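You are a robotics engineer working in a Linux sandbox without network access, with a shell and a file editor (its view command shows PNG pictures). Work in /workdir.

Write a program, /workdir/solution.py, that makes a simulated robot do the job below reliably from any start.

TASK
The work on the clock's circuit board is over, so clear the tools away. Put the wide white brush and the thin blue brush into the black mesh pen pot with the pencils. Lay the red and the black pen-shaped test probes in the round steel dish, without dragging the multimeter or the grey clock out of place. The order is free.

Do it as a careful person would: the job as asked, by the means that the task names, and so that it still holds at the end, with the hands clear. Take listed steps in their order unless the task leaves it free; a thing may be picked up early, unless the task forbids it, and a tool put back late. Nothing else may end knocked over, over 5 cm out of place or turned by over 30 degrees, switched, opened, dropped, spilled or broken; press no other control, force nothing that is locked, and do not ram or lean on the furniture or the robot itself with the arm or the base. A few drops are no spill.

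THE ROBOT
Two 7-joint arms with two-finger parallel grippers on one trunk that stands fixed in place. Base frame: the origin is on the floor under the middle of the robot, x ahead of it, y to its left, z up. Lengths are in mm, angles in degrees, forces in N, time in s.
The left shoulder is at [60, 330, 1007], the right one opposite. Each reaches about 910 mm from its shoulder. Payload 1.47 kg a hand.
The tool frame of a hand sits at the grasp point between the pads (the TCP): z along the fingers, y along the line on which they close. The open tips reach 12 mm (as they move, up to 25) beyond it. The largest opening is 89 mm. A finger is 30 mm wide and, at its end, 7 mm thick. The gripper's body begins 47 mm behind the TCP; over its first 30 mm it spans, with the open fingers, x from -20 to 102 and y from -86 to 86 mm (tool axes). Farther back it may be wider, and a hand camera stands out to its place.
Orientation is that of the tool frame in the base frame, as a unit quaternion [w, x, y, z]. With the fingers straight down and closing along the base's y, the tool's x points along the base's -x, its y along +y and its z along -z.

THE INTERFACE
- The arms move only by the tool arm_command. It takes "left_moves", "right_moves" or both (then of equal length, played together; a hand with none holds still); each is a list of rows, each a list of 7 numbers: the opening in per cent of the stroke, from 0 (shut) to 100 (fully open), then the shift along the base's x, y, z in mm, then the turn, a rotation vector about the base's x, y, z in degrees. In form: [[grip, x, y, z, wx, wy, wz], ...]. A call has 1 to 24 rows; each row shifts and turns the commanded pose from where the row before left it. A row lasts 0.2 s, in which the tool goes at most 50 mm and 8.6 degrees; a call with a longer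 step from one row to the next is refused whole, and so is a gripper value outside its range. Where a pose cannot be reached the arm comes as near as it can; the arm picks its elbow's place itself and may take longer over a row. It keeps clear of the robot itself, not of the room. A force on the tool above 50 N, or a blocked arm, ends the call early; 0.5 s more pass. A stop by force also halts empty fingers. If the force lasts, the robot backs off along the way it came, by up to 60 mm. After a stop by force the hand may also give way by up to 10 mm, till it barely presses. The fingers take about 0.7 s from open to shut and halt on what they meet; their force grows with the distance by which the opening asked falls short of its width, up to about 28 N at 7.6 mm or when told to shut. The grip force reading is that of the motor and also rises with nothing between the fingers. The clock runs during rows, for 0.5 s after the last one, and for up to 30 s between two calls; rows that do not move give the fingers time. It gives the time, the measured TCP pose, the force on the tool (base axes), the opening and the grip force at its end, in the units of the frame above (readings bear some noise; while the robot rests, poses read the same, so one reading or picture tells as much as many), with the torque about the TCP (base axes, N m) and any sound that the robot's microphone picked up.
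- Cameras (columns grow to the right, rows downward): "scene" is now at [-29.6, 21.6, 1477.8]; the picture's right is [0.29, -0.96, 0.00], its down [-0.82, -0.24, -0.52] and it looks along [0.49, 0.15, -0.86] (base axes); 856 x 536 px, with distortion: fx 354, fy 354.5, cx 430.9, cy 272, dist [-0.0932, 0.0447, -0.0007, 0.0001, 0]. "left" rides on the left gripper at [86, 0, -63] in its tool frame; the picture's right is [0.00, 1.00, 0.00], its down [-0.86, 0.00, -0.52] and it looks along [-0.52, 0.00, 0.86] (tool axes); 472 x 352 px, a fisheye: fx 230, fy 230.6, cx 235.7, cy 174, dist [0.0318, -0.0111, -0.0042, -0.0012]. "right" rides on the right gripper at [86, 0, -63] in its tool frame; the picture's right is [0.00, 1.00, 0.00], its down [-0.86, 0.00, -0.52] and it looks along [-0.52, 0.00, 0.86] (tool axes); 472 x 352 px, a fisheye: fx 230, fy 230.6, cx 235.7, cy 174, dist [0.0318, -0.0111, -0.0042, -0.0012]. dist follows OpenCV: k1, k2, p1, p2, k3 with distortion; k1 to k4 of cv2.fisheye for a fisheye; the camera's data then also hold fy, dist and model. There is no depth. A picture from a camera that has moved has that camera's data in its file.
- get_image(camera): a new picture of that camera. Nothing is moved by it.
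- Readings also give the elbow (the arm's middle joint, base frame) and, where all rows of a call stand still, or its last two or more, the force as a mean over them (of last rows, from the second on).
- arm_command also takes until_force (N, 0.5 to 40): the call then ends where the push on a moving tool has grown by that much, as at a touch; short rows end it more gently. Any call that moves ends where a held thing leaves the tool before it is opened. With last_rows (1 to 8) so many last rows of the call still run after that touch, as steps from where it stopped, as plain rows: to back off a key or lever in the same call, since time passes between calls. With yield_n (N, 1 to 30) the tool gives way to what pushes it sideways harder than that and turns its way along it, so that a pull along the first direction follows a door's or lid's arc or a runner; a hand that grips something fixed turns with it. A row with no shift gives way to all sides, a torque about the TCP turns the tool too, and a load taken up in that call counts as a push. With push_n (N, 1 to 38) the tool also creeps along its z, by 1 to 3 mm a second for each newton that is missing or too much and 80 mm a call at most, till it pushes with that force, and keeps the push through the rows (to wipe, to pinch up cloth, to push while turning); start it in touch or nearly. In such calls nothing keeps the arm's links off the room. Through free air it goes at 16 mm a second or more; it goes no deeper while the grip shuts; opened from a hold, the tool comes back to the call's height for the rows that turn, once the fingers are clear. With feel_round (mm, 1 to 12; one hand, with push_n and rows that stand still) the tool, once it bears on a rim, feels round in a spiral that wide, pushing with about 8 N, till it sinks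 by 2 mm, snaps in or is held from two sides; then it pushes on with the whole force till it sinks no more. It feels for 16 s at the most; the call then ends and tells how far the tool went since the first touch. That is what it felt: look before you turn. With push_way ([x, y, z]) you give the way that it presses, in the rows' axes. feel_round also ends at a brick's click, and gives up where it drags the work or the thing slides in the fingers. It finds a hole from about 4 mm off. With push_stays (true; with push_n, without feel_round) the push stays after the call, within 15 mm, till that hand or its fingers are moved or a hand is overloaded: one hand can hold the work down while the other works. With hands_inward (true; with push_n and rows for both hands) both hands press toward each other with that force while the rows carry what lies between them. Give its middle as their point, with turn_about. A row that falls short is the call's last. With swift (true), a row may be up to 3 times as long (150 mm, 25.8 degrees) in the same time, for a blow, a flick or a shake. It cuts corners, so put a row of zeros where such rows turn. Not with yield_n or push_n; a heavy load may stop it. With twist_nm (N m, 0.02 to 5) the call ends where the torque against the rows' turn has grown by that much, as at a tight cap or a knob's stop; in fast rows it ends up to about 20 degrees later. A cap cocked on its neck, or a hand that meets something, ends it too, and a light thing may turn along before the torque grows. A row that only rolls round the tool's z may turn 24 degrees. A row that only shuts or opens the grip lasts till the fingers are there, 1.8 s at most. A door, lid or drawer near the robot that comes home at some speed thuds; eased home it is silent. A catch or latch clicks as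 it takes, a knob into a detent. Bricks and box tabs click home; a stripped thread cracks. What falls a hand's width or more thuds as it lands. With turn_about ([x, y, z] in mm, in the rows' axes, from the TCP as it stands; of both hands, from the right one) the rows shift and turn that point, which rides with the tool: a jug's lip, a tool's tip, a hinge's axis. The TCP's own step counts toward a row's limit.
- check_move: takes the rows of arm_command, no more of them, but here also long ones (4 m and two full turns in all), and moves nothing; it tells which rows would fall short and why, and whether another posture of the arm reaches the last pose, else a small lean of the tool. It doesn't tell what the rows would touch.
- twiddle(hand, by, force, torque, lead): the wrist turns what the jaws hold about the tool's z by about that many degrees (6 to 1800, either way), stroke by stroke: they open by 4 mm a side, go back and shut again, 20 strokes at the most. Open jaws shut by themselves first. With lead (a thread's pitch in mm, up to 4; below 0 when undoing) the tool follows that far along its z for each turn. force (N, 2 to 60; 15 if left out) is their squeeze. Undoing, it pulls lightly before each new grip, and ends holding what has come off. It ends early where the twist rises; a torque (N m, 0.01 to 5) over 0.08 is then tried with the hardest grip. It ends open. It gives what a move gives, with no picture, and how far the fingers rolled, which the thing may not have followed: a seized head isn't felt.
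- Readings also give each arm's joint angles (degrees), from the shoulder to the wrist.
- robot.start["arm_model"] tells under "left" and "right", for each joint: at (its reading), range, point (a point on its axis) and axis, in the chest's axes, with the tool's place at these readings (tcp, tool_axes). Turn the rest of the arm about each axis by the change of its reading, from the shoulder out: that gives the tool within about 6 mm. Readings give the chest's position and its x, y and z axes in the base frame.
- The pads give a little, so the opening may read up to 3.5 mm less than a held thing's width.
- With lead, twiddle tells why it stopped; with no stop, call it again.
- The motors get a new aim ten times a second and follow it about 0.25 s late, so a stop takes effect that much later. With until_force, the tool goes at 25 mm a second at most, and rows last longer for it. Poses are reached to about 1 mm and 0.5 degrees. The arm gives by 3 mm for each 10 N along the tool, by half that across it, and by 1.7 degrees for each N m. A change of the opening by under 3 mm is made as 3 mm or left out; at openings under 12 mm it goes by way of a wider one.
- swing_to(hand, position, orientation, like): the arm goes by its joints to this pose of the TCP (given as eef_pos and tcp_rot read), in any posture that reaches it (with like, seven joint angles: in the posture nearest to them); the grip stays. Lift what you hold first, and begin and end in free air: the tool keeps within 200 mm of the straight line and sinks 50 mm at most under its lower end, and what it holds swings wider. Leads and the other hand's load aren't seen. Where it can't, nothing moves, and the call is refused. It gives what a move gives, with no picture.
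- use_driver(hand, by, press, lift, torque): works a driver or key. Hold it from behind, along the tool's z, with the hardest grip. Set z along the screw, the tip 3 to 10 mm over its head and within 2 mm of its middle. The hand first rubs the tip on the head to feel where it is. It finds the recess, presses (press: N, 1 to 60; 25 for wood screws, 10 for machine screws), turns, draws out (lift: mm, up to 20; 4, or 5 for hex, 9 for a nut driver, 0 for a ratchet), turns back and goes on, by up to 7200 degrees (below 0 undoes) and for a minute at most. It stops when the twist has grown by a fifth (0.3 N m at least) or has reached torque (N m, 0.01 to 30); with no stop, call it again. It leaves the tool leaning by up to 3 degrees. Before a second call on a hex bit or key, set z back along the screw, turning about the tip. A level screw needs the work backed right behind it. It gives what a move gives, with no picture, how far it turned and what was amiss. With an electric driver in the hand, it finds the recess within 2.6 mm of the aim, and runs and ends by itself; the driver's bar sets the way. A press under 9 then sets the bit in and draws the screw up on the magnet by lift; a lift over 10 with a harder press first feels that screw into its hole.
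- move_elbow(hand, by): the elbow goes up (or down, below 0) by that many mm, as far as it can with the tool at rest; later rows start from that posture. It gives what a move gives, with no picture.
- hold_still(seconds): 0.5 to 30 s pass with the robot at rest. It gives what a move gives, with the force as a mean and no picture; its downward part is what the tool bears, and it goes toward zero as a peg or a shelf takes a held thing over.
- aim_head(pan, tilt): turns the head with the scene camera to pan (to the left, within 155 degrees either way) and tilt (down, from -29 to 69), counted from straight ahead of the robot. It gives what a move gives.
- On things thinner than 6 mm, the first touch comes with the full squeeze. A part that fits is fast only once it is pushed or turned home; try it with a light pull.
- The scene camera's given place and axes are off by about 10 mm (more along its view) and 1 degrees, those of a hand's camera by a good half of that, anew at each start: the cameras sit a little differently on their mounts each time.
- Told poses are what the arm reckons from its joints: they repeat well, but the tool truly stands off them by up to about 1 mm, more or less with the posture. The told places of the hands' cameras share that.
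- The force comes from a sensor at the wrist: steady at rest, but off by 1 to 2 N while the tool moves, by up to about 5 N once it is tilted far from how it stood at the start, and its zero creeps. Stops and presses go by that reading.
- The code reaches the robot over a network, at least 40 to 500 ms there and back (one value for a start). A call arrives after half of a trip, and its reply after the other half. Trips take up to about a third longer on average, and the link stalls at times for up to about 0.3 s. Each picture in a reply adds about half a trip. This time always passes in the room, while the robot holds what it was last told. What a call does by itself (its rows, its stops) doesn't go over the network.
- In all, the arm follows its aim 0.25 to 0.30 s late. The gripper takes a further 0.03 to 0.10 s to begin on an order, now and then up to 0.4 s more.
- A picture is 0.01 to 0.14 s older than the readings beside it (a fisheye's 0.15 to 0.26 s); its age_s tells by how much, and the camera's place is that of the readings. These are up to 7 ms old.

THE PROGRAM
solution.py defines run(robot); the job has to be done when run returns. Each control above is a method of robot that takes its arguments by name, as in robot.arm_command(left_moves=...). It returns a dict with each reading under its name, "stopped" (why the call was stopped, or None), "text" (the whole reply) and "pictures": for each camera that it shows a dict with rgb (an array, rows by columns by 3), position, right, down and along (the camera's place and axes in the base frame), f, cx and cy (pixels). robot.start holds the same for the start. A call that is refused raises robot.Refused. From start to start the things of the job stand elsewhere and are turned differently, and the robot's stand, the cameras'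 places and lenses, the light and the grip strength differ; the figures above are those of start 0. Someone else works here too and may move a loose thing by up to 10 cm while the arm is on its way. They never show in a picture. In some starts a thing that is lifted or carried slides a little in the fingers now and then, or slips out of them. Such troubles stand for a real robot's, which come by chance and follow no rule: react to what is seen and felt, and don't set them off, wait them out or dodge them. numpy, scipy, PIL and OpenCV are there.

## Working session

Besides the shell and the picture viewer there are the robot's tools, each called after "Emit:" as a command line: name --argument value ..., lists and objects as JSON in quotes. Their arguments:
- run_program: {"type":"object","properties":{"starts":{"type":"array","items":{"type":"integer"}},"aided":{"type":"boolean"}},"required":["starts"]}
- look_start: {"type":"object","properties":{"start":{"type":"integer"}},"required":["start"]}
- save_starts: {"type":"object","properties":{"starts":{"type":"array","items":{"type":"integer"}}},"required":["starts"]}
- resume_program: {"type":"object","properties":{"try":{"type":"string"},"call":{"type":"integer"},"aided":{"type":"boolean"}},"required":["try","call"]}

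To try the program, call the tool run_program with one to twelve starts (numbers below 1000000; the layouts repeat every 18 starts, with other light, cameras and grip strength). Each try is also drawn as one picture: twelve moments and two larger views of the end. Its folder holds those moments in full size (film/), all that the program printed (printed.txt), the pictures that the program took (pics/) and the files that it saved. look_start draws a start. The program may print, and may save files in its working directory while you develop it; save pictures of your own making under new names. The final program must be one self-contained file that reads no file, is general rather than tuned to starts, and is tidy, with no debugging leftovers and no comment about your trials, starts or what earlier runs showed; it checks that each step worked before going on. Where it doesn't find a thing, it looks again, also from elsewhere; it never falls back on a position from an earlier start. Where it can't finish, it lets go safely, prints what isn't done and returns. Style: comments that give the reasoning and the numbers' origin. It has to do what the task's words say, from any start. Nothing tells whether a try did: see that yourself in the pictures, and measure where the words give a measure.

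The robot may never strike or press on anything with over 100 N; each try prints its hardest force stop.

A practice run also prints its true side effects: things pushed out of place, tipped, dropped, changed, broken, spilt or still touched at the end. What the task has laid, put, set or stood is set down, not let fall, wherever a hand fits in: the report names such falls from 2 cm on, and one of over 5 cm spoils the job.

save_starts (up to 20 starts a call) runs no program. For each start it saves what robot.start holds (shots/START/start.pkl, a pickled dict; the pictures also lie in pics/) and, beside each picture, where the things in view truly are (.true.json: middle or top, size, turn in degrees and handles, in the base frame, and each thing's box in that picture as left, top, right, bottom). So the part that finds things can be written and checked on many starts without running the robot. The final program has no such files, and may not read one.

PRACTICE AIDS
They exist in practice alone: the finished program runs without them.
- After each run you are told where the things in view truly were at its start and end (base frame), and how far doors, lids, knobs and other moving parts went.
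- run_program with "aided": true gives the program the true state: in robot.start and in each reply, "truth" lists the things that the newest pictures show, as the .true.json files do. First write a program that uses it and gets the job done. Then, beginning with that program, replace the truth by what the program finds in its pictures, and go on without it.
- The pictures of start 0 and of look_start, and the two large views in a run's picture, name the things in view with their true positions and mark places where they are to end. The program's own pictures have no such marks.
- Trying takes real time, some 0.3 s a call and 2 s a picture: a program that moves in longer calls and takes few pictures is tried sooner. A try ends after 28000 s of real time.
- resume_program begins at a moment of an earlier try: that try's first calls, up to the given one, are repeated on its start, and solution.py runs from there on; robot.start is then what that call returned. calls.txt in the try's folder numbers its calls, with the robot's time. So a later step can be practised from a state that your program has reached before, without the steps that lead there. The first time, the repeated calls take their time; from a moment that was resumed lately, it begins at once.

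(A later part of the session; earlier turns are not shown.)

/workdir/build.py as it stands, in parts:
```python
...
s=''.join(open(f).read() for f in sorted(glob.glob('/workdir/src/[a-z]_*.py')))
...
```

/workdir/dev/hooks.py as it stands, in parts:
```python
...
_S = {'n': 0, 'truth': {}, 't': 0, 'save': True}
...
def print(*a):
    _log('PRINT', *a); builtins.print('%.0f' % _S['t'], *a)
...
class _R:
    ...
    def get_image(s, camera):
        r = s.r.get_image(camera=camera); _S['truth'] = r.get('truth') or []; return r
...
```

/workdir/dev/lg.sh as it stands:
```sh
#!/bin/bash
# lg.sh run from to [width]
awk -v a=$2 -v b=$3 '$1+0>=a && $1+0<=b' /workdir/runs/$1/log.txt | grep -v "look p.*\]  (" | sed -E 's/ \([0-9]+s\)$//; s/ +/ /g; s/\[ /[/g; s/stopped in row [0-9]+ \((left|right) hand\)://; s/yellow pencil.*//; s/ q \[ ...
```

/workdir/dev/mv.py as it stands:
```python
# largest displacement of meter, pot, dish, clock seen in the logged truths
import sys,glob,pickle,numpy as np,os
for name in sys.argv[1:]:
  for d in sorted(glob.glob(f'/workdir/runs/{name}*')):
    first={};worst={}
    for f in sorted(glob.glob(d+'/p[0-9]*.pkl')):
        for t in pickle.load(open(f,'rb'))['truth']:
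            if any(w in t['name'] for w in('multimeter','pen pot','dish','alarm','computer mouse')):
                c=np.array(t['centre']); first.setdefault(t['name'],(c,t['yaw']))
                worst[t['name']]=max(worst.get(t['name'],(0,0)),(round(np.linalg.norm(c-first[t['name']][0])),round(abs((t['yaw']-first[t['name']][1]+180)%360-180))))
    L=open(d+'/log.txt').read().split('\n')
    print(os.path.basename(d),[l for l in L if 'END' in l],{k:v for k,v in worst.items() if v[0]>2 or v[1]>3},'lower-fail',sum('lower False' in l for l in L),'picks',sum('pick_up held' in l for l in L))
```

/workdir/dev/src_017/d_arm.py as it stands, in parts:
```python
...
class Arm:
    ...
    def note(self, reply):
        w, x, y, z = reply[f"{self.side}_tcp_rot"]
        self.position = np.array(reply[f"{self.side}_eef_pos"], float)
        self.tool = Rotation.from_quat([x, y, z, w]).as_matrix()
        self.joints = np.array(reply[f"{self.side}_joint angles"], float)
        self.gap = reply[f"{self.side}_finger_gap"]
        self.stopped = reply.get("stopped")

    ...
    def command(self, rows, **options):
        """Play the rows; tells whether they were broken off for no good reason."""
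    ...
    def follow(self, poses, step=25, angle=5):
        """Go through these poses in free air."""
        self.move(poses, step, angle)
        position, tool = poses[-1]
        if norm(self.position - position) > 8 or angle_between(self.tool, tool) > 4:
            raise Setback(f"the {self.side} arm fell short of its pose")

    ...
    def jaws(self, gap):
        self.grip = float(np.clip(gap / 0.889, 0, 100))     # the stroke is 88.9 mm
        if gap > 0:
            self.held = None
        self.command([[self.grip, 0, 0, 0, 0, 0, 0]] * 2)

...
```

View /workdir/runs/020_start58/film.png

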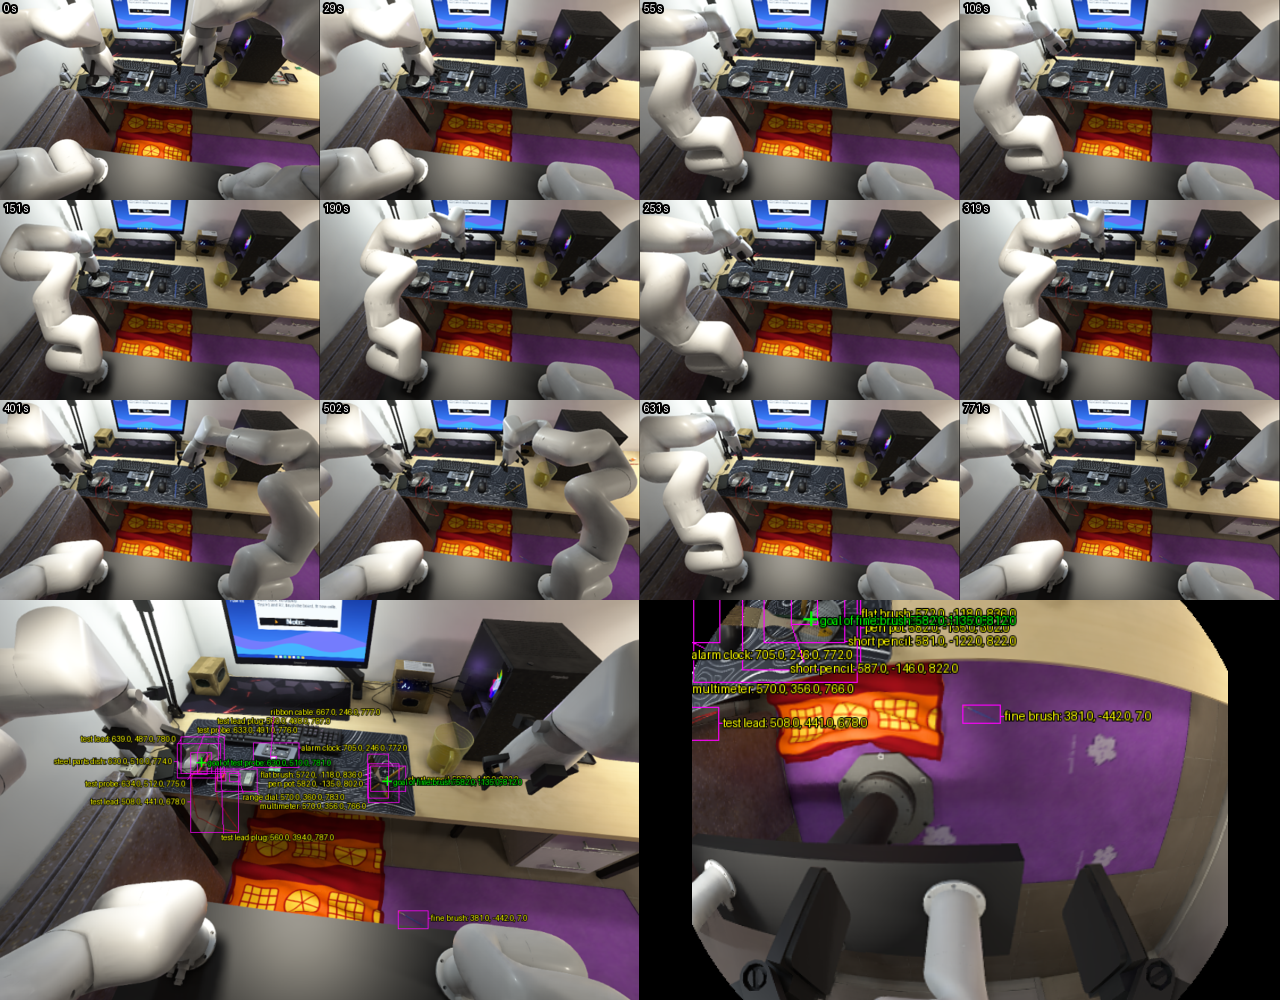

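```bash
cd /workdir; bash dev/lg.sh 020_start58 385 482 220; grep -n -i "thud\|sound" runs/020_start58/log.txt | head; cat dev/pg.py
```

```text
 386 find_home dish True [631. 510.2 753.1] sc 0.68 n3 
 386 find_stick red probe [627.7 492.7 776.3] [100 -5 -6] sc 0.83 home True
 407 find_home pot True [582.6 -135. 753.1] sc 0.44 n3 
 407 find_stick blue brush [638.8 -34.9 756.1] [100 0 0] sc 0.90 home False
 407 choose_grip right pot grip 10 gap 19 s 42 [680.8 -34.9 778.1] z [0. 0. -100.] x [-100. 0. 0.]
 416 jaws right [616.3 -14.1 966.5] gap 18.9 F [-0.4, 0.2, 0.3] 
 420 seen blue brush [638.4 -35.1 756.1] [100 0 0] sc 0.84 apart 0.5
 421 follow right [680.8 -35. 864.1] gap 18.9 F [-0.9, 0.3, 0.3] 
 425 feel to [680.8 -35.2 798.1] right [680.9 -35.1 797.5] gap 18.9 F [-1.0, 0.4, 0.0] 
 426 seen blue brush [636.5 -35. 756.1] [100 -1 0] sc 0.76 apart 2.3
 427 follow right [680.6 -36.1 797.3] gap 18.9 F [-0.9, 0.7, 0.1] 
 428 feel to [680.8 -35.3 784.1] right [680.9 -34.8 784.5] gap 18.9 F [-0.7, 0.8, 0.1] 
 430 feel to [680.8 -35.3 772.1] right [681.2 -34.9 777.9] gap 18.9 F [-0.8, 0.6, 0.7]  the fo
 433 jaws right [682.3 -36. 777.6] gap 5.3 F [-0.1, -1.0, 5.7] 
 435 follow right [681.1 -35.3 858.2] gap 5.3 F [-1.3, 0.7, -0.1] 
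 435 pick_up held [43.6 0. 21.4] [-100. 0. 1.]
 444 follow right [525.2 -167.6 1026.9] gap 5.3 F [0.9, -0.6, -0.6] 
 444 carry clear 44 elbow [65.9, -340.2, 1304.0]
 445 look p053 right cam [484. -147. 948.9] fine b[549, -166, 985]y-109t91
 451 find_home pot True [583.4 -133.1 753.1] sc 0.50 n1 
 451 seen blue brush [549.5 -166. 985.4] [-5 -14 99] sc 0.68 apart 0.6
 451 see_in_hand [43.6 -0.2 21.9] [-100. -0. 1.] world blue brush [549.5 -166. 985.4] [-5 -14 99] sc 0.00
 453 follow right [536.5 -173.5 1028.4] gap 5.3 F [0.5, -0.8, -0.7] 
 462 feel to [538.4 -154.9 897.4] right [540.4 -156. 895.7] gap 5.3 F [1.1, -0.7, -0.5] 
 464 feel to [538.8 -150.7 868.7] right [539.3 -153.8 883.5] gap 5.3 F [0.5, -0.6, -0.3]  the
 465 look p055 left cam [646.4 100.7 1106. ] fine b[561, -151, 840]y-94t89 short [578, -123, 823]y93t34
 465 find_home pot True [584.5 -131.9 753.1] sc 0.48 n1 
 465 lower True cost 24 z [98. -17. -0.] x [2. 14. -99.] off [0.8 -0.9 -0.1] blue brush [561.6 -151.6 840.1] [-1 -14 99] sc 0.00
 467 jaws right [539.3 -153.9 883.5] gap 18.0 F [0.4, -0.6, -0.7] 
 469 follow right [538.5 -159.8 931. ] gap 18.0 F [1.0, -0.7, -0.5] 
 478 swing True want [11 1 0 118 12 51 28] right [554.1 -194.6 963.8] gap 18.0 F [-1.0, 0.3, 0.1] 
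 481 look p056 right cam [619.4 -238.4 1012.6] fine b[381, -442, 7]y65t30 short [587, -147, 822]y93t34 short [578, -123, 822]y93t34
# usage: pg.py run scale cols gamma n...   (tiles brightened pkl pictures into v/a.png)
import sys,glob,pickle,cv2,numpy as np
run,sc,cols,gm=sys.argv[1],float(sys.argv[2]),int(sys.argv[3]),float(sys.argv[4]); ims=[]
for n in sys.argv[5:]:
    p=pickle.load(open(glob.glob(f'/workdir/runs/{run}/p{int(n):03d}_*')[0],'rb'))
    im=np.uint8(255*(p['rgb']/255.)**gm); im=cv2.resize(im,None,fx=sc,fy=sc,interpolation=cv2.INTER_CUBIC)[...,::-1].copy()
    cv2.putText(im,n,(4,16),0,.55,(0,255,255),2); ims.append(im)
while len(ims)%cols: ims.append(ims[0]*0)
cv2.imwrite('/workdir/v/a.png',np.vstack([np.hstack(ims[i:i+cols]) for i in range(0,len(ims),cols)]))
```

```bash
cd /workdir; python dev/pg.py 020_start58 1.5 2 0.7 53 54 55 56; grep -n "" runs/020_start58/calls.txt | awk -F: '{print}' | awk '{ if ($0 ~ /t *=? *4(6|7|8)[0-9]\./ || $0 ~ / 4(6|7|8)[0-9]\./) print }' | cut -c1-330 | head -30; ls runs/020_start58/film | head -20
```

```text
219:219 461.7 s arm_command
220:220 464.1 s arm_command
221:221 465.3 s hold_still
222:222 465.5 s get_image
223:223 467.1 s arm_command
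224:224 469.4 s arm_command
225:225 471.9 s arm_command
226:226 474.5 s swing_to
227:227 478.1 s swing_to
228:228 480.0 s arm_command
229:229 481.2 s hold_still
230:230 481.4 s get_image
231:231 485.0 s swing_to
232:232 486.2 s hold_still
233:233 486.4 s get_image
00_0s.png
01_29s.png
02_55s.png
03_106s.png
04_151s.png
05_190s.png
06_253s.png
07_319s.png
08_401s.png
09_502s.png
10_631s.png
11_771s.png
```

View /workdir/v/a.png

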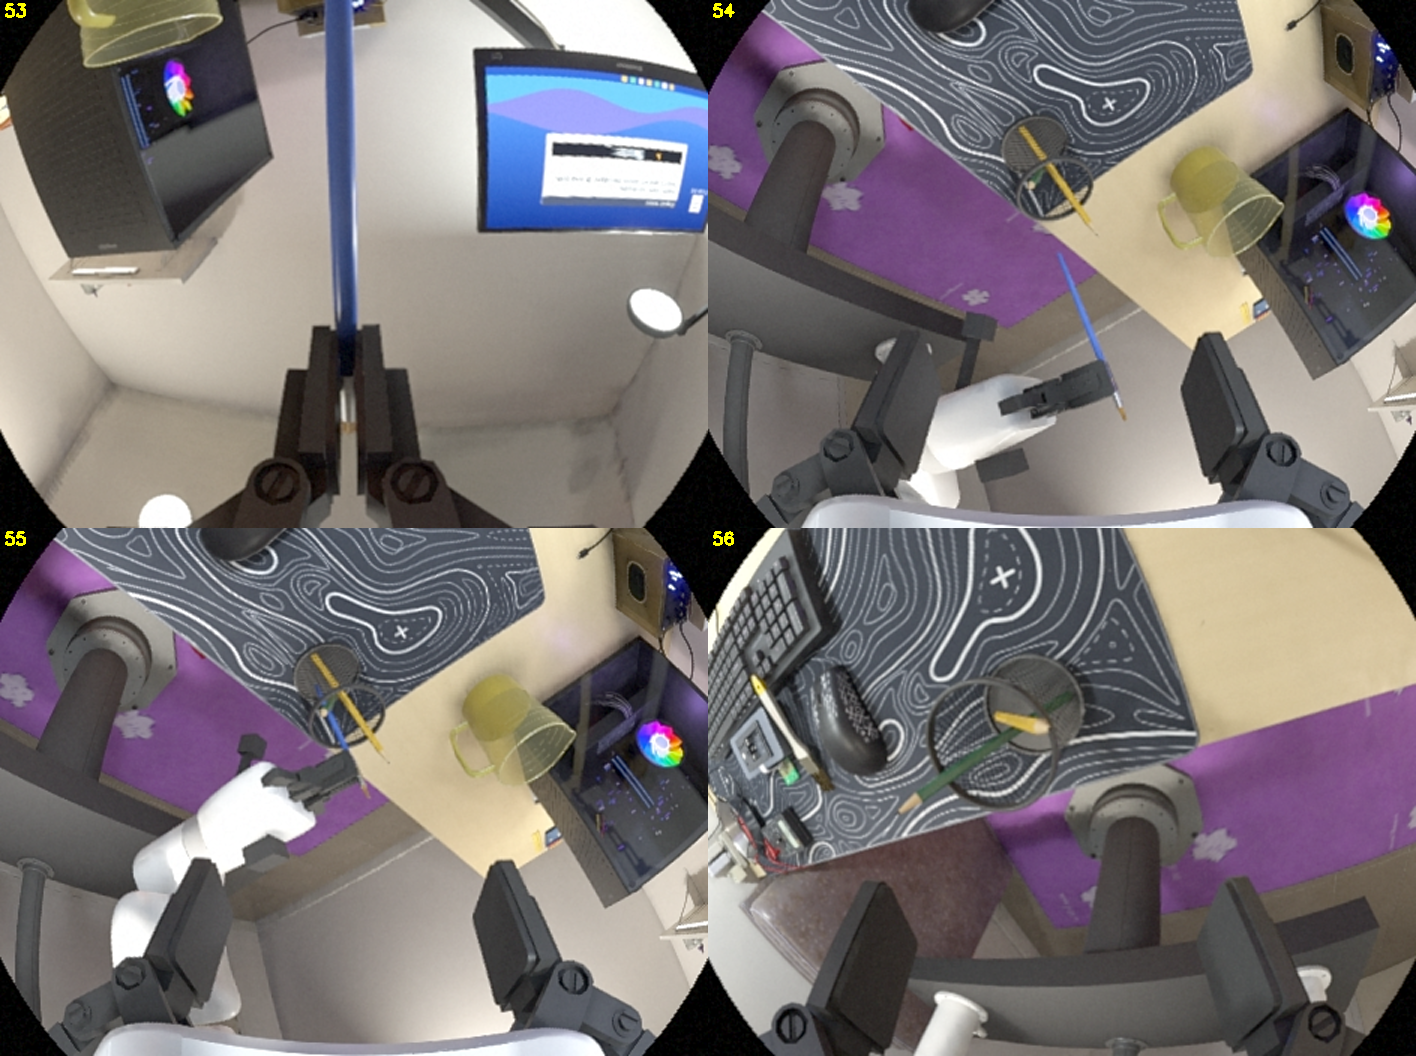

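```bash
cd /workdir; cat dev/e9.py; cat build.py
```

```text
def run(robot):
    robot = _R(robot)
    class A(Arm):
        def __init__(s):
            s.robot, s.side, s.grip, s.held = robot, 'right', 18.8/.889, None
            s.note(robot.hold_still(seconds=0.5))
    arm = A()
    n = [0]
    def truth():
        r = robot.get_image(camera='left'); cv2.imwrite('e%02d.png' % n[0], r['pictures']['left']['rgb'][..., ::-1]); n[0] += 1
        builtins.print(arm.position, arm.reply['right_contact_force'], ' '.join(f"{t['name'][:6]}{np.int32(t['centre']).tolist()}" for t in _S['truth'] if any(w in t['name'] for w in ('pot', 'fine', 'pencil'))))
    truth()
    for i in range(3):
        arm.command([[arm.grip, -1, -2.4, 15, 0, 0, 0]]); truth()
    for i in range(2):
        arm.command([[arm.grip, *(-27 * arm.tool[:, 2]).tolist(), 0, 0, 0]]); truth()
import glob,sys
s=''.join(open(f).read() for f in sorted(glob.glob('/workdir/src/[a-z]_*.py')))
if 'final' not in sys.argv: s+=open('/workdir/dev/hooks.py').read()
for a in sys.argv[1:]:
    if a.endswith('.py'): s+=open(a).read()
open('/workdir/solution.py','w').write(s); compile(s,'solution.py','exec'); print(len(s.splitlines()),'lines')
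```

```bash
cd /workdir; cat > dev/e10.py <<'EOF'

def run(robot):
    robot = _R(robot)
    class A(Arm):
        def __init__(s):
            s.robot, s.side, s.grip, s.held = robot, 'right', 0, None
            s.note(robot.hold_still(seconds=0.5))
    arm = A()
    n = [0]
    def truth():
        for cam in ('left', 'right'):
            r = robot.get_image(camera=cam); cv2.imwrite('e%02d%s.png' % (n[0], cam), r['pictures'][cam]['rgb'][..., ::-1])
            if cam == 'left': T = _S['truth']
        n[0] += 1
        builtins.print(arm.position, arm.gap, arm.reply['right_contact_force'], ' '.join(f"{t['name'][:6]}{np.int32(t['centre']).tolist()}y{t['yaw']:.0f}t{t.get('tilt')}" for t in T if any(w in t['name'] for w in ('pot', 'fine', 'pencil'))))
    arm.jaws(18.3); truth()
    arm.follow([(np.array([538.5, -159.8, 931.]), arm.tool)], 12); truth()
    for i in range(2):
        arm.command([[arm.grip, *(-12 * arm.tool[:, 2]).tolist(), 0, 0, 0]] * 2); truth()
EOF
python build.py dev/e10.py
```

```text
1750 lines
```

Emit:
resume_program --try "020_start58" --call 222 --aided true

```text
start 58: the program ran to its end; ended at 475 s after 13 calls; force stops 0; side effects: none; picture: runs/021_start58/film.png
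truly, at the start (base frame, mm): flat brush middle [679.0, 156.0, 774.0], turned 171.0 degrees; pen pot middle [582.0, -135.0, 802.0], turned 93.0 degrees; fine brush middle [639.0, -35.0, 756.0], turned 0.0 degrees; test probe middle [657.0, 321.0, 759.0], turned -88.0 degrees; steel parts dish middle [630.0, 510.0, 774.0], turned -90.0 degrees; test probe middle [706.0, 400.0, 759.0], turned -90.0 degrees; multimeter middle [569.0, 346.0, 766.0], turned 180.0 degrees; alarm clock middle [705.0, 246.0, 772.0], turned -95.0 degrees; test lead plug middle [561.0, 384.0, 787.0], turned 180.0 degrees; range dial middle [569.0, 350.0, 783.0], turned to 135.0 degrees (shut 0.0, open 270.0); test lead plug middle [561.0, 398.0, 787.0], turned 180.0 degrees; short pencil middle [577.0, -123.0, 823.0], turned 93.0 degrees; short pencil middle [587.0, -147.0, 823.0], turned 93.0 degrees; ribbon cable middle [667.0, 246.0, 777.0], its own corners [[664.0, 254.0, 762.0], [664.0, 237.0, 762.0], [677.0, 237.0, 788.0], [678.0, 254.0, 788.0]], 53% lying open; clock circuit board middle [649.0, 239.0, 757.0], turned -90.0 degrees; test lead middle [530.0, 426.0, 701.0]
truly, at the end (base frame, mm): flat brush middle [679.0, 156.0, 774.0], turned 171.0 degrees; pen pot middle [583.0, -135.0, 802.0], turned 93.0 degrees; fine brush middle [563.0, -160.0, 841.0], turned -122.0 degrees; test probe middle [633.0, 491.0, 776.0], turned -3.0 degrees; steel parts dish middle [630.0, 510.0, 774.0], turned -90.0 degrees; test probe middle [634.0, 512.0, 775.0], turned -11.0 degrees; multimeter middle [570.0, 356.0, 766.0], turned -178.0 degrees; alarm clock middle [705.0, 246.0, 772.0], turned -95.0 degrees; short pencil middle [578.0, -123.0, 823.0], turned 93.0 degrees; short pencil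 middle [587.0, -147.0, 822.0], turned 93.0 degrees; computer mouse middle [647.0, 61.0, 773.0], turned -91.0 degrees; scroll wheel middle [681.0, 60.0, 777.0], turned to -0.0 degrees (shut 0.0, open 360.0); menu mouse button middle [685.0, 44.0, 775.0], slid to -0.0 (shut 0.0, open 1.0); back thumb button middle [650.0, 90.0, 774.0], slid to -0.0 (shut 0.0, open 1.0); forward thumb button middle [666.0, 90.0, 774.0], slid to -0.0 (shut 0.0, open 1.0); main mouse button middle [686.0, 76.0, 775.0], slid to -0.0 (shut 0.0, open 1.0)
truly, parts that move: range dial turns from 0 (shut) to 270 (open) degrees: 135 at the start, 135 to 135 on the way, 135 at the end; menu mouse button slides from 0 (shut) to 1 (open) mm: -0 at the start, -0 to -0 on the way, -0 at the end; main mouse button slides from 0 (shut) to 1 (open) mm: -0 at the start, -0 to -0 on the way, -0 at the end; keypad enter key slides from 0 (shut) to 4 (open) mm: -0 at the start, -0 to -0 on the way, -0 at the end; keypad period key slides from 0 (shut) to 4 (open) mm: -0 at the start, -0 to -0 on the way, -0 at the end; keypad plus key slides from 0 (shut) to 4 (open) mm: -0 at the start, -0 to -0 on the way, -0 at the end; keypad zero key slides from 0 (shut) to 4 (open) mm: -0 at the start, -0 to -0 on the way, -0 at the end; alt key slides from 0 (shut) to 4 (open) mm: -0 at the start, -0 to -0 on the way, -0 at the end
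[ 539.3 -153.8  883.4] 18.0 [0.6, -0.8, -0.6] pen po[583, -135, 802]y93t0 fine b[561, -155, 840]y-95t89 short [578, -123, 823]y93t34 short [587, -147, 823]y93t34
[ 538.1 -160.6  930.8] 18.0 [1.2, -0.5, -1.1] pen po[583, -135, 802]y93t0 fine b[563, -160, 841]y-122t92 short [587, -147, 822]y93t34 short [578, -123, 823]y93t34
[ 514.2 -155.8  931.9] 18.0 [1.2, -0.5, -0.7] pen po[583, -135, 802]y93t0 fine b[563, -160, 841]y-122t92 short [578, -123, 823]y93t34 short [587, -147, 822]y93t34
[ 490.9 -152.2  932. ] 18.0 [1.3, -0.2, -0.8] pen po[583, -135, 802]y93t0 fine b[563, -160, 841]y-122t92 short [578, -123, 823]y93t34 short [587, -147, 822]y93t34
```

```bash
cd /workdir; python - <<'EOF'
import cv2,numpy as np
R='runs/021_start58/'
a=[cv2.resize(cv2.imread(R+'e%02dleft.png'%i)[60:230,130:310],None,fx=2.2,fy=2.2,interpolation=cv2.INTER_CUBIC) for i in range(4)]
b=[cv2.resize(cv2.imread(R+'e%02dright.png'%i),(a[0].shape[1],int(a[0].shape[1]*352/472))) for i in range(4)]
cv2.imwrite('v/a.png',np.vstack([np.hstack(a),np.hstack(b)]))
EOF
```

```text
(no output)
```

View /workdir/v/a.png

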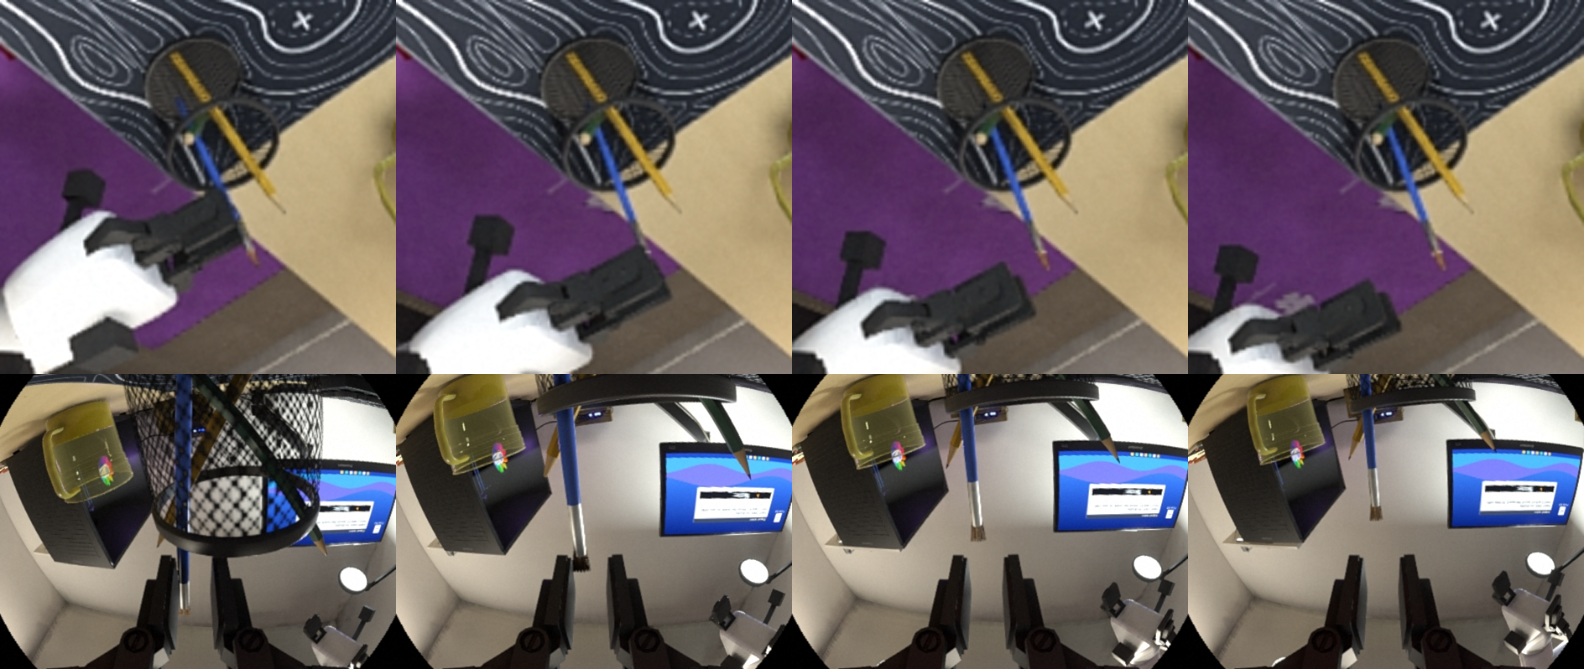

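```bash
cd /workdir; cat > dev/e11.py <<'EOF'

def run(robot):
    robot = _R(robot)
    for cam in ('left', 'right', 'scene'):
        r = robot.get_image(camera=cam); cv2.imwrite('e%s.png' % cam, r['pictures'][cam]['rgb'][..., ::-1])
        builtins.print(cam, ' '.join(f"{t['name'][:6]}{np.int32(t['centre']).tolist()}y{t['yaw']:.0f}t{t.get('tilt')}" for t in _S['truth'] if any(w in t['name'] for w in ('pot', 'fine', 'pencil'))))
    builtins.print(robot.start['text'][:1500])
EOF
python build.py dev/e11.py
```

```text
1738 lines
```

Emit:
resume_program --try "020_start58" --call 225 --aided true

```text
start 58: the program ran to its end; ended at 473 s after 3 calls; force stops 0; side effects: fine brush is still touched; picture: runs/022_start58/film.png
truly, at the start (base frame, mm): flat brush middle [679.0, 156.0, 774.0], turned 171.0 degrees; pen pot middle [582.0, -135.0, 802.0], turned 93.0 degrees; fine brush middle [639.0, -35.0, 756.0], turned 0.0 degrees; test probe middle [657.0, 321.0, 759.0], turned -88.0 degrees; steel parts dish middle [630.0, 510.0, 774.0], turned -90.0 degrees; test probe middle [706.0, 400.0, 759.0], turned -90.0 degrees; multimeter middle [569.0, 346.0, 766.0], turned 180.0 degrees; alarm clock middle [705.0, 246.0, 772.0], turned -95.0 degrees; test lead plug middle [561.0, 384.0, 787.0], turned 180.0 degrees; range dial middle [569.0, 350.0, 783.0], turned to 135.0 degrees (shut 0.0, open 270.0); test lead plug middle [561.0, 398.0, 787.0], turned 180.0 degrees; short pencil middle [577.0, -123.0, 823.0], turned 93.0 degrees; short pencil middle [587.0, -147.0, 823.0], turned 93.0 degrees; ribbon cable middle [667.0, 246.0, 777.0], its own corners [[664.0, 254.0, 762.0], [664.0, 237.0, 762.0], [677.0, 237.0, 788.0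], [678.0, 254.0, 788.0]], 53% lying open; clock circuit board middle [649.0, 239.0, 757.0], turned -90.0 degrees; test lead middle [530.0, 426.0, 701.0]
truly, at the end (base frame, mm): flat brush middle [679.0, 156.0, 774.0], turned 171.0 degrees; pen pot middle [582.0, -135.0, 802.0], turned 93.0 degrees; fine brush middle [531.0, -157.0, 909.0], turned -167.0 degrees; test probe middle [633.0, 491.0, 776.0], turned -3.0 degrees; steel parts dish middle [630.0, 510.0, 774.0], turned -90.0 degrees; test probe middle [634.0, 512.0, 775.0], turned -11.0 degrees; multimeter middle [570.0, 356.0, 766.0], turned -178.0 degrees; alarm clock middle [705.0, 246.0, 772.0], turned -95.0 degrees; short pencil middle [578.0, -123.0, 822.0], turned 93.0 degrees; short pencil middle [587.0, -147.0, 822.0], turned 93.0 degrees; scroll wheel middle [681.0, 60.0, 777.0], turned to -0.0 degrees (shut 0.0, open 360.0); menu mouse button middle [685.0, 44.0, 775.0], slid to -0.0 (shut 0.0, open 1.0); computer mouse middle [647.0, 61.0, 773.0], turned -91.0 degrees; back thumb button middle [650.0, 90.0, 774.0], slid to -0.0 (shut 0.0, open 1.0); forward thumb button middle [666.0, 90.0, 774.0], slid to -0.0 (shut 0.0, open 1.0); main mouse button middle [686.0, 76.0, 775.0], slid to -0.0 (shut 0.0, open 1.0)
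truly, parts that move: range dial turns from 0 (shut) to 270 (open) degrees: 135 at the start, 135 to 135 on the way, 135 at the end; menu mouse button slides from 0 (shut) to 1 (open) mm: -0 at the start, -0 to -0 on the way, -0 at the end; scroll wheel turns from 0 (shut) to 360 (open) degrees: -0 at the start, -0 to -0 on the way, -0 at the end; back thumb button slides from 0 (shut) to 1 (open) mm: -0 at the start, -0 to -0 on the way, -0 at the end; main mouse button slides from 0 (shut) to 1 (open) mm: -0 at the start, -0 to -0 on the way, -0 at the end; forward thumb button slides from 0 (shut) to 1 (open) mm: -0 at the start, -0 to -0 on the way, -0 at the end
left pen po[582, -135, 802]y93t0 fine b[531, -157, 909]y-167t109 short [578, -123, 823]y93t34 short [587, -147, 823]y93t34
right pen po[582, -135, 802]y93t0 fine b[531, -157, 909]y-167t109 short [578, -123, 822]y93t34 short [587, -147, 822]y93t34
scene pen po[582, -135, 802]y93t0 fine b[531, -157, 909]y-167t109 short [578, -123, 822]y93t34 short [587, -147, 822]y93t34
t: 471.9
left_eef_pos: [595.2, 7.1, 1077.1]
left_tcp_rot: [0.222, 0.866, 0.439, -0.086]
left_contact_force: [0.2, -0.4, -0.4]
left_torque: [0.01, 0.01, -0.02]
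left_finger_gap: 88.7
left_finger_force: 0.1
left_joint angles: [22.0, 17.8, 1.3, 82.8, 25.6, 67.6, 69.5]
left_elbow: [189.0, 276.9, 1270.1]
right_eef_pos: [484.2, -150.6, 961.2]
right_tcp_rot: [0.705, 0.111, 0.701, -0.011]
right_contact_force: [0.9, -0.7, -1.3]
right_torque: [-0.04, -0.18, 0.04]
right_finger_gap: 18.0
right_finger_force: 0.1
right_joint angles: [52.9, -3.3, -5.4, 156.2, -119.7, 75.7, -15.3]
right_elbow: [84.9, -305.2, 1302.9]
right joints allow a turn about the tool's z of: [190.0, -160.0]
chest position: [-0.1, 0.0, 1006.9]
chest axes: [[1.0, 0.0, 0.0], [0.0, 1.0, 0.0], [0.0, 0.0, 1.0]]
head pan, tilt: [6.2, 53.6]
```

```bash
cd /workdir; python - <<'EOF'
import cv2,numpy as np
R='runs/022_start58/'
a=cv2.resize(cv2.imread(R+'eleft.png')[60:260,100:330],None,fx=3.5,fy=3.5,interpolation=cv2.INTER_CUBIC)
b=cv2.resize(cv2.imread(R+'eright.png'),(int(a.shape[0]*472/352),a.shape[0]))
cv2.imwrite('v/a.png',np.hstack([a,b]))
EOF
```

```text
(no output)
```

View /workdir/v/a.png

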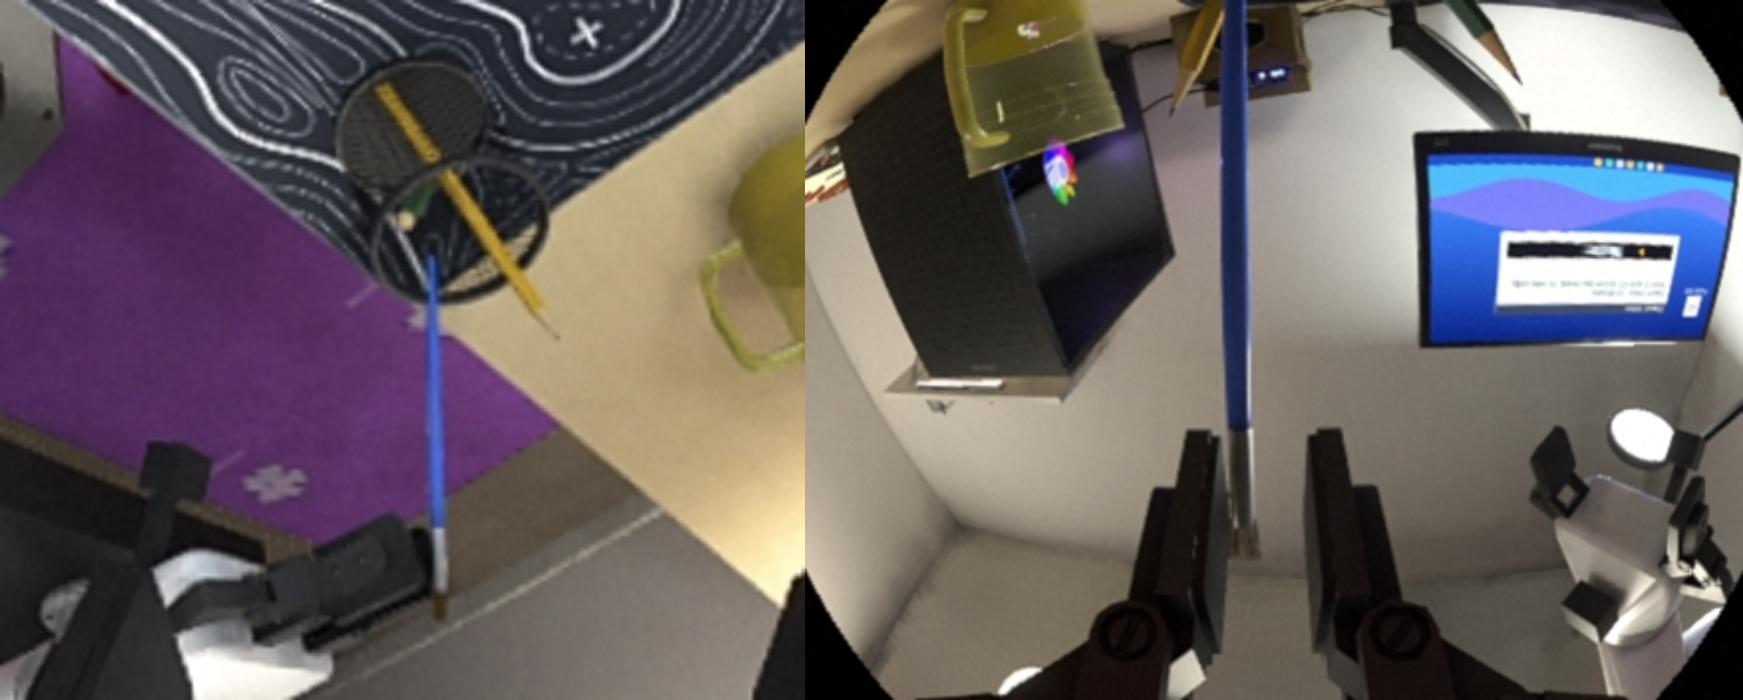

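```bash
cd /workdir; bash dev/lg.sh 020_start59 85 300 230 | grep -v "feel to\|swing"; python dev/mv.py 020
```

```text
 106 find_home dish True [582. 510.9 753.8] sc 0.73 n3 
 106 find_stick black probe [756.4 529. 759.3] [-99 -11 0] sc 0.72 home False
 106 choose_grip left dish grip 14 gap 22 s -16 [772.1 530.7 780.7] z [14. 1. -99.] x [98. 11. 14.]
 114 jaws left [728.2 557.2 966.4] gap 22.0 F [-0.4, -0.1, 0.6] 
 117 seen black probe [755.3 529.1 759.3] [-99 -10 0] sc 0.91 apart 1.2
 118 follow left [772.6 530.8 866.2] gap 22.0 F [-0.5, 0.0, 0.3] 
 122 seen black probe [740.9 527.2 759.3] [-99 -10 0] sc 0.83 apart 15.6
 122 pick_up SETBACK the black probe is not where it was
 122 PRINT Setback: the black probe is not where it was.
 140 find_home dish True [582.1 510.2 753.8] sc 0.72 n3 
 140 find_stick black probe [755.7 529.2 759.3] [-99 -11 0] sc 0.75 home False
 140 choose_grip left dish grip 19 gap 22 s -20 [775.3 531.4 780.7] z [14. 2. -99.] x [98. 11. 14.]
 148 jaws left [728.7 557.2 966. ] gap 21.6 F [-0.5, 0.1, 0.4] 
 151 seen black probe [755.1 528.7 759.3] [-99 -10 0] sc 0.84 apart 0.9
 152 follow left [775. 530.6 866.2] gap 21.6 F [-0.4, -0.2, 0.3] 
 157 seen black probe [746.8 527.8 759.3] [-99 -10 0] sc 0.91 apart 9.0
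 158 follow left [775.5 531. 800.7] gap 21.6 F [-0.3, 0.1, 0.3] 
 163 jaws left [776.6 530.2 779.2] gap 8.4 F [-2.3, -0.7, 6.1] 
 166 follow left [730.2 530.2 860.1] gap 8.4 F [-0.5, -0.4, 0.4] 
 166 pick_up held [-23.7 0. 18. ] [-99. 0. -14.]
 176 follow left [562.9 525.8 853.2] gap 8.4 F [-0.3, -0.2, 0.1] 
 176 carry clear 44 elbow [248.1, 326.1, 1237.8]
 178 look p022 left cam [492. 534.6 926. ] test p[585, 524, 831]y-5t22
 178 find_home dish True [581.1 509.1 753.8] sc 0.53 n1 
 180 follow left [561.1 524.4 854.8] gap 8.4 F [0.0, -0.1, -0.2] 
 185 lower True cost 10 z [-14. 1. -99.] x [-99. 9. 14.] off [0.3 -0.3 5.9] black probe [582.7 522.8 779.3] [100 -8 0] sc 0.00
 186 jaws left [561.6 524.9 800.3] gap 21.6 F [-0.4, -0.1, 0.0] 
 187 follow left [561.4 525. 848.4] gap 21.6 F [0.0, -0.2, 0.0] 
 197 look p023 left cam [641.4 434.4 1027.7] test p[586, 522, 773]y-5t22
 207 find_home dish True [579.9 509. 753.8] sc 0.66 n3 
 207 find_stick black probe [582.5 521. 775.1] [99 -11 3] sc 0.59 home True
 224 find_home dish True [578.6 507.1 753.8] sc 0.67 n3 
 224 find_stick red probe [583.1 359.2 759.3] [-10 99 0] sc 0.62 home False
 224 choose_grip left dish grip 151 gap 15 s 5 [581.5 363.9 780.8] z [6. 8. -100.] x [11. -99. -7.]
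 238 jaws left [556.9 398.4 963.8] gap 14.3 F [-0.9, -0.2, 0.3] 
 242 seen red probe [581.9 363.5 759.3] [-11 99 0] sc 0.64 apart 4.5
 243 follow left [581.3 364. 865.6] gap 14.3 F [-0.7, 0.0, 0.1] 
 248 seen red probe [582.1 357.3 759.3] [-14 99 0] sc 0.49 apart 2.7
 249 follow left [579.3 363.6 800.4] gap 14.3 F [-0.6, -0.3, 0.3] 
 254 jaws left [580.7 363. 780.9] gap 9.2 F [-2.8, -0.1, 6.9] 
 256 follow left [549.7 363.3 862. ] gap 9.2 F [-0.6, 0.1, 0.0] 
 256 pick_up held [5.6 0. 21.2] [-100. 0. 7.]
 270 follow left [581. 483.2 855.6] gap 8.8 F [-0.8, -0.3, 0.0] 
 270 carry clear 44 elbow [213.0, 324.0, 1262.2]
 271 look p031 left cam [495.8 492.8 911.4] test p[578, 484, 834]y-5t12 test p[586, 522, 773]y-6t22 multim[528, 361, 766]y6t0
 271 find_home dish True [580.5 510. 753.8] sc 0.71 n1 
 273 follow left [582.3 485.6 854.1] gap 8.8 F [-1.0, -0.3, -0.1] 
 278 lower True cost 15 z [7. -1. -100.] x [-99. 9. -7.] off [0.2 0.3 7.1] red probe [578.6 486.4 780.4] [100 -9 0] sc 0.00
 279 jaws left [582.7 486. 802. ] gap 21.6 F [-0.8, -0.2, 0.2] 
 281 follow left [581.7 485.6 850.1] gap 21.6 F [-1.1, -0.3, 0.3] 
 289 look p032 left cam [643.2 433.8 1027.1] test p[582, 491, 774]y-4t20 steel [579, 510, 774]y-90t0 test p[585, 522, 773]y-5t22 multim[529, 364, 766]y6t0
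 299 find_home dish True [579.1 509. 753.8] sc 0.67 n3 
 299 find_stick black probe [581.6 521.1 775.2] [99 -10 3] sc 0.59 home True
 299 find_stick red probe [581.3 490.2 777.5] [100 -5 7] sc 0.66 home True
020_start40 ['  741 END real 1360'] {} lower-fail 3 picks 4
020_start46 ['  590 END real 1009'] {'multimeter': (4, 0)} lower-fail 1 picks 5
020_start47 ['  511 END real 957'] {'multimeter': (7, 1)} lower-fail 0 picks 4
020_start50 ['  674 END real 1150'] {} lower-fail 0 picks 6
020_start58 ['  771 END real 1247'] {'multimeter': (10, 2)} lower-fail 0 picks 4
020_start59 ['  526 END real 1011'] {'multimeter': (52, 7)} lower-fail 0 picks 4
```

```bash
cd /workdir; python dev/pg.py 020_start59 1.4 3 0.6 26 27 28 29 30 31 32 33 34; grep "look p0[23]" runs/020_start59/log.txt | cut -c1-150
```

```text
  151 look p020 left cam [846.8 537.  939. ]  (2s)
  157 look p021 left cam [847.4 535.7 873.6]  (2s)
  178 look p022 left cam [492.  534.6 926. ] test p[585, 524, 831]y-5t22 (4s)
  197 look p023 left cam [ 641.4  434.4 1027.7] test p[586, 522, 773]y-5t22 (3s)
  201 look p024 left cam [ 480.7  488.6 1026.4]  (2s)
  207 look p025 left cam [ 573.5  627.  1028.2]  (2s)
  215 look p026 left cam [ 613.4  258.  1028. ]  (2s)
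  219 look p027 left cam [ 475.3  357.9 1027.5]  (2s)
  224 look p028 left cam [ 604.   462.1 1028. ]  (2s)
  242 look p029 left cam [584.  278.2 921.7]  (2s)
  248 look p030 left cam [584.4 277.9 857. ]  (2s)
  271 look p031 left cam [495.8 492.8 911.4] test p[578, 484, 834]y-5t12 test p[586, 522, 773]y-6t22 multim[528, 361, 766]y6t0 (9s)
  289 look p032 left cam [ 643.2  433.8 1027.1] test p[582, 491, 774]y-4t20 steel [579, 510, 774]y-90t0 test p[585, 522, 773]y-5t22 multim[529, 364, 7
  295 look p033 left cam [ 486.4  485.3 1027.9]  (2s)
  299 look p034 left cam [ 576.1  627.7 1028.1]  (3s)
  314 look p035 right cam [ 674.1 -297.5 1020.4]  (2s)
  320 look p036 right cam [ 516.8 -230.2 1018.3]  (3s)
  324 look p037 right cam [ 624.4  -98.4 1018.6]  (2s)
  337 look p038 right cam [ 747.8 -220.3  916.2]  (3s)
  342 look p039 right cam [ 747.9 -220.2  852.1]  (2s)
```

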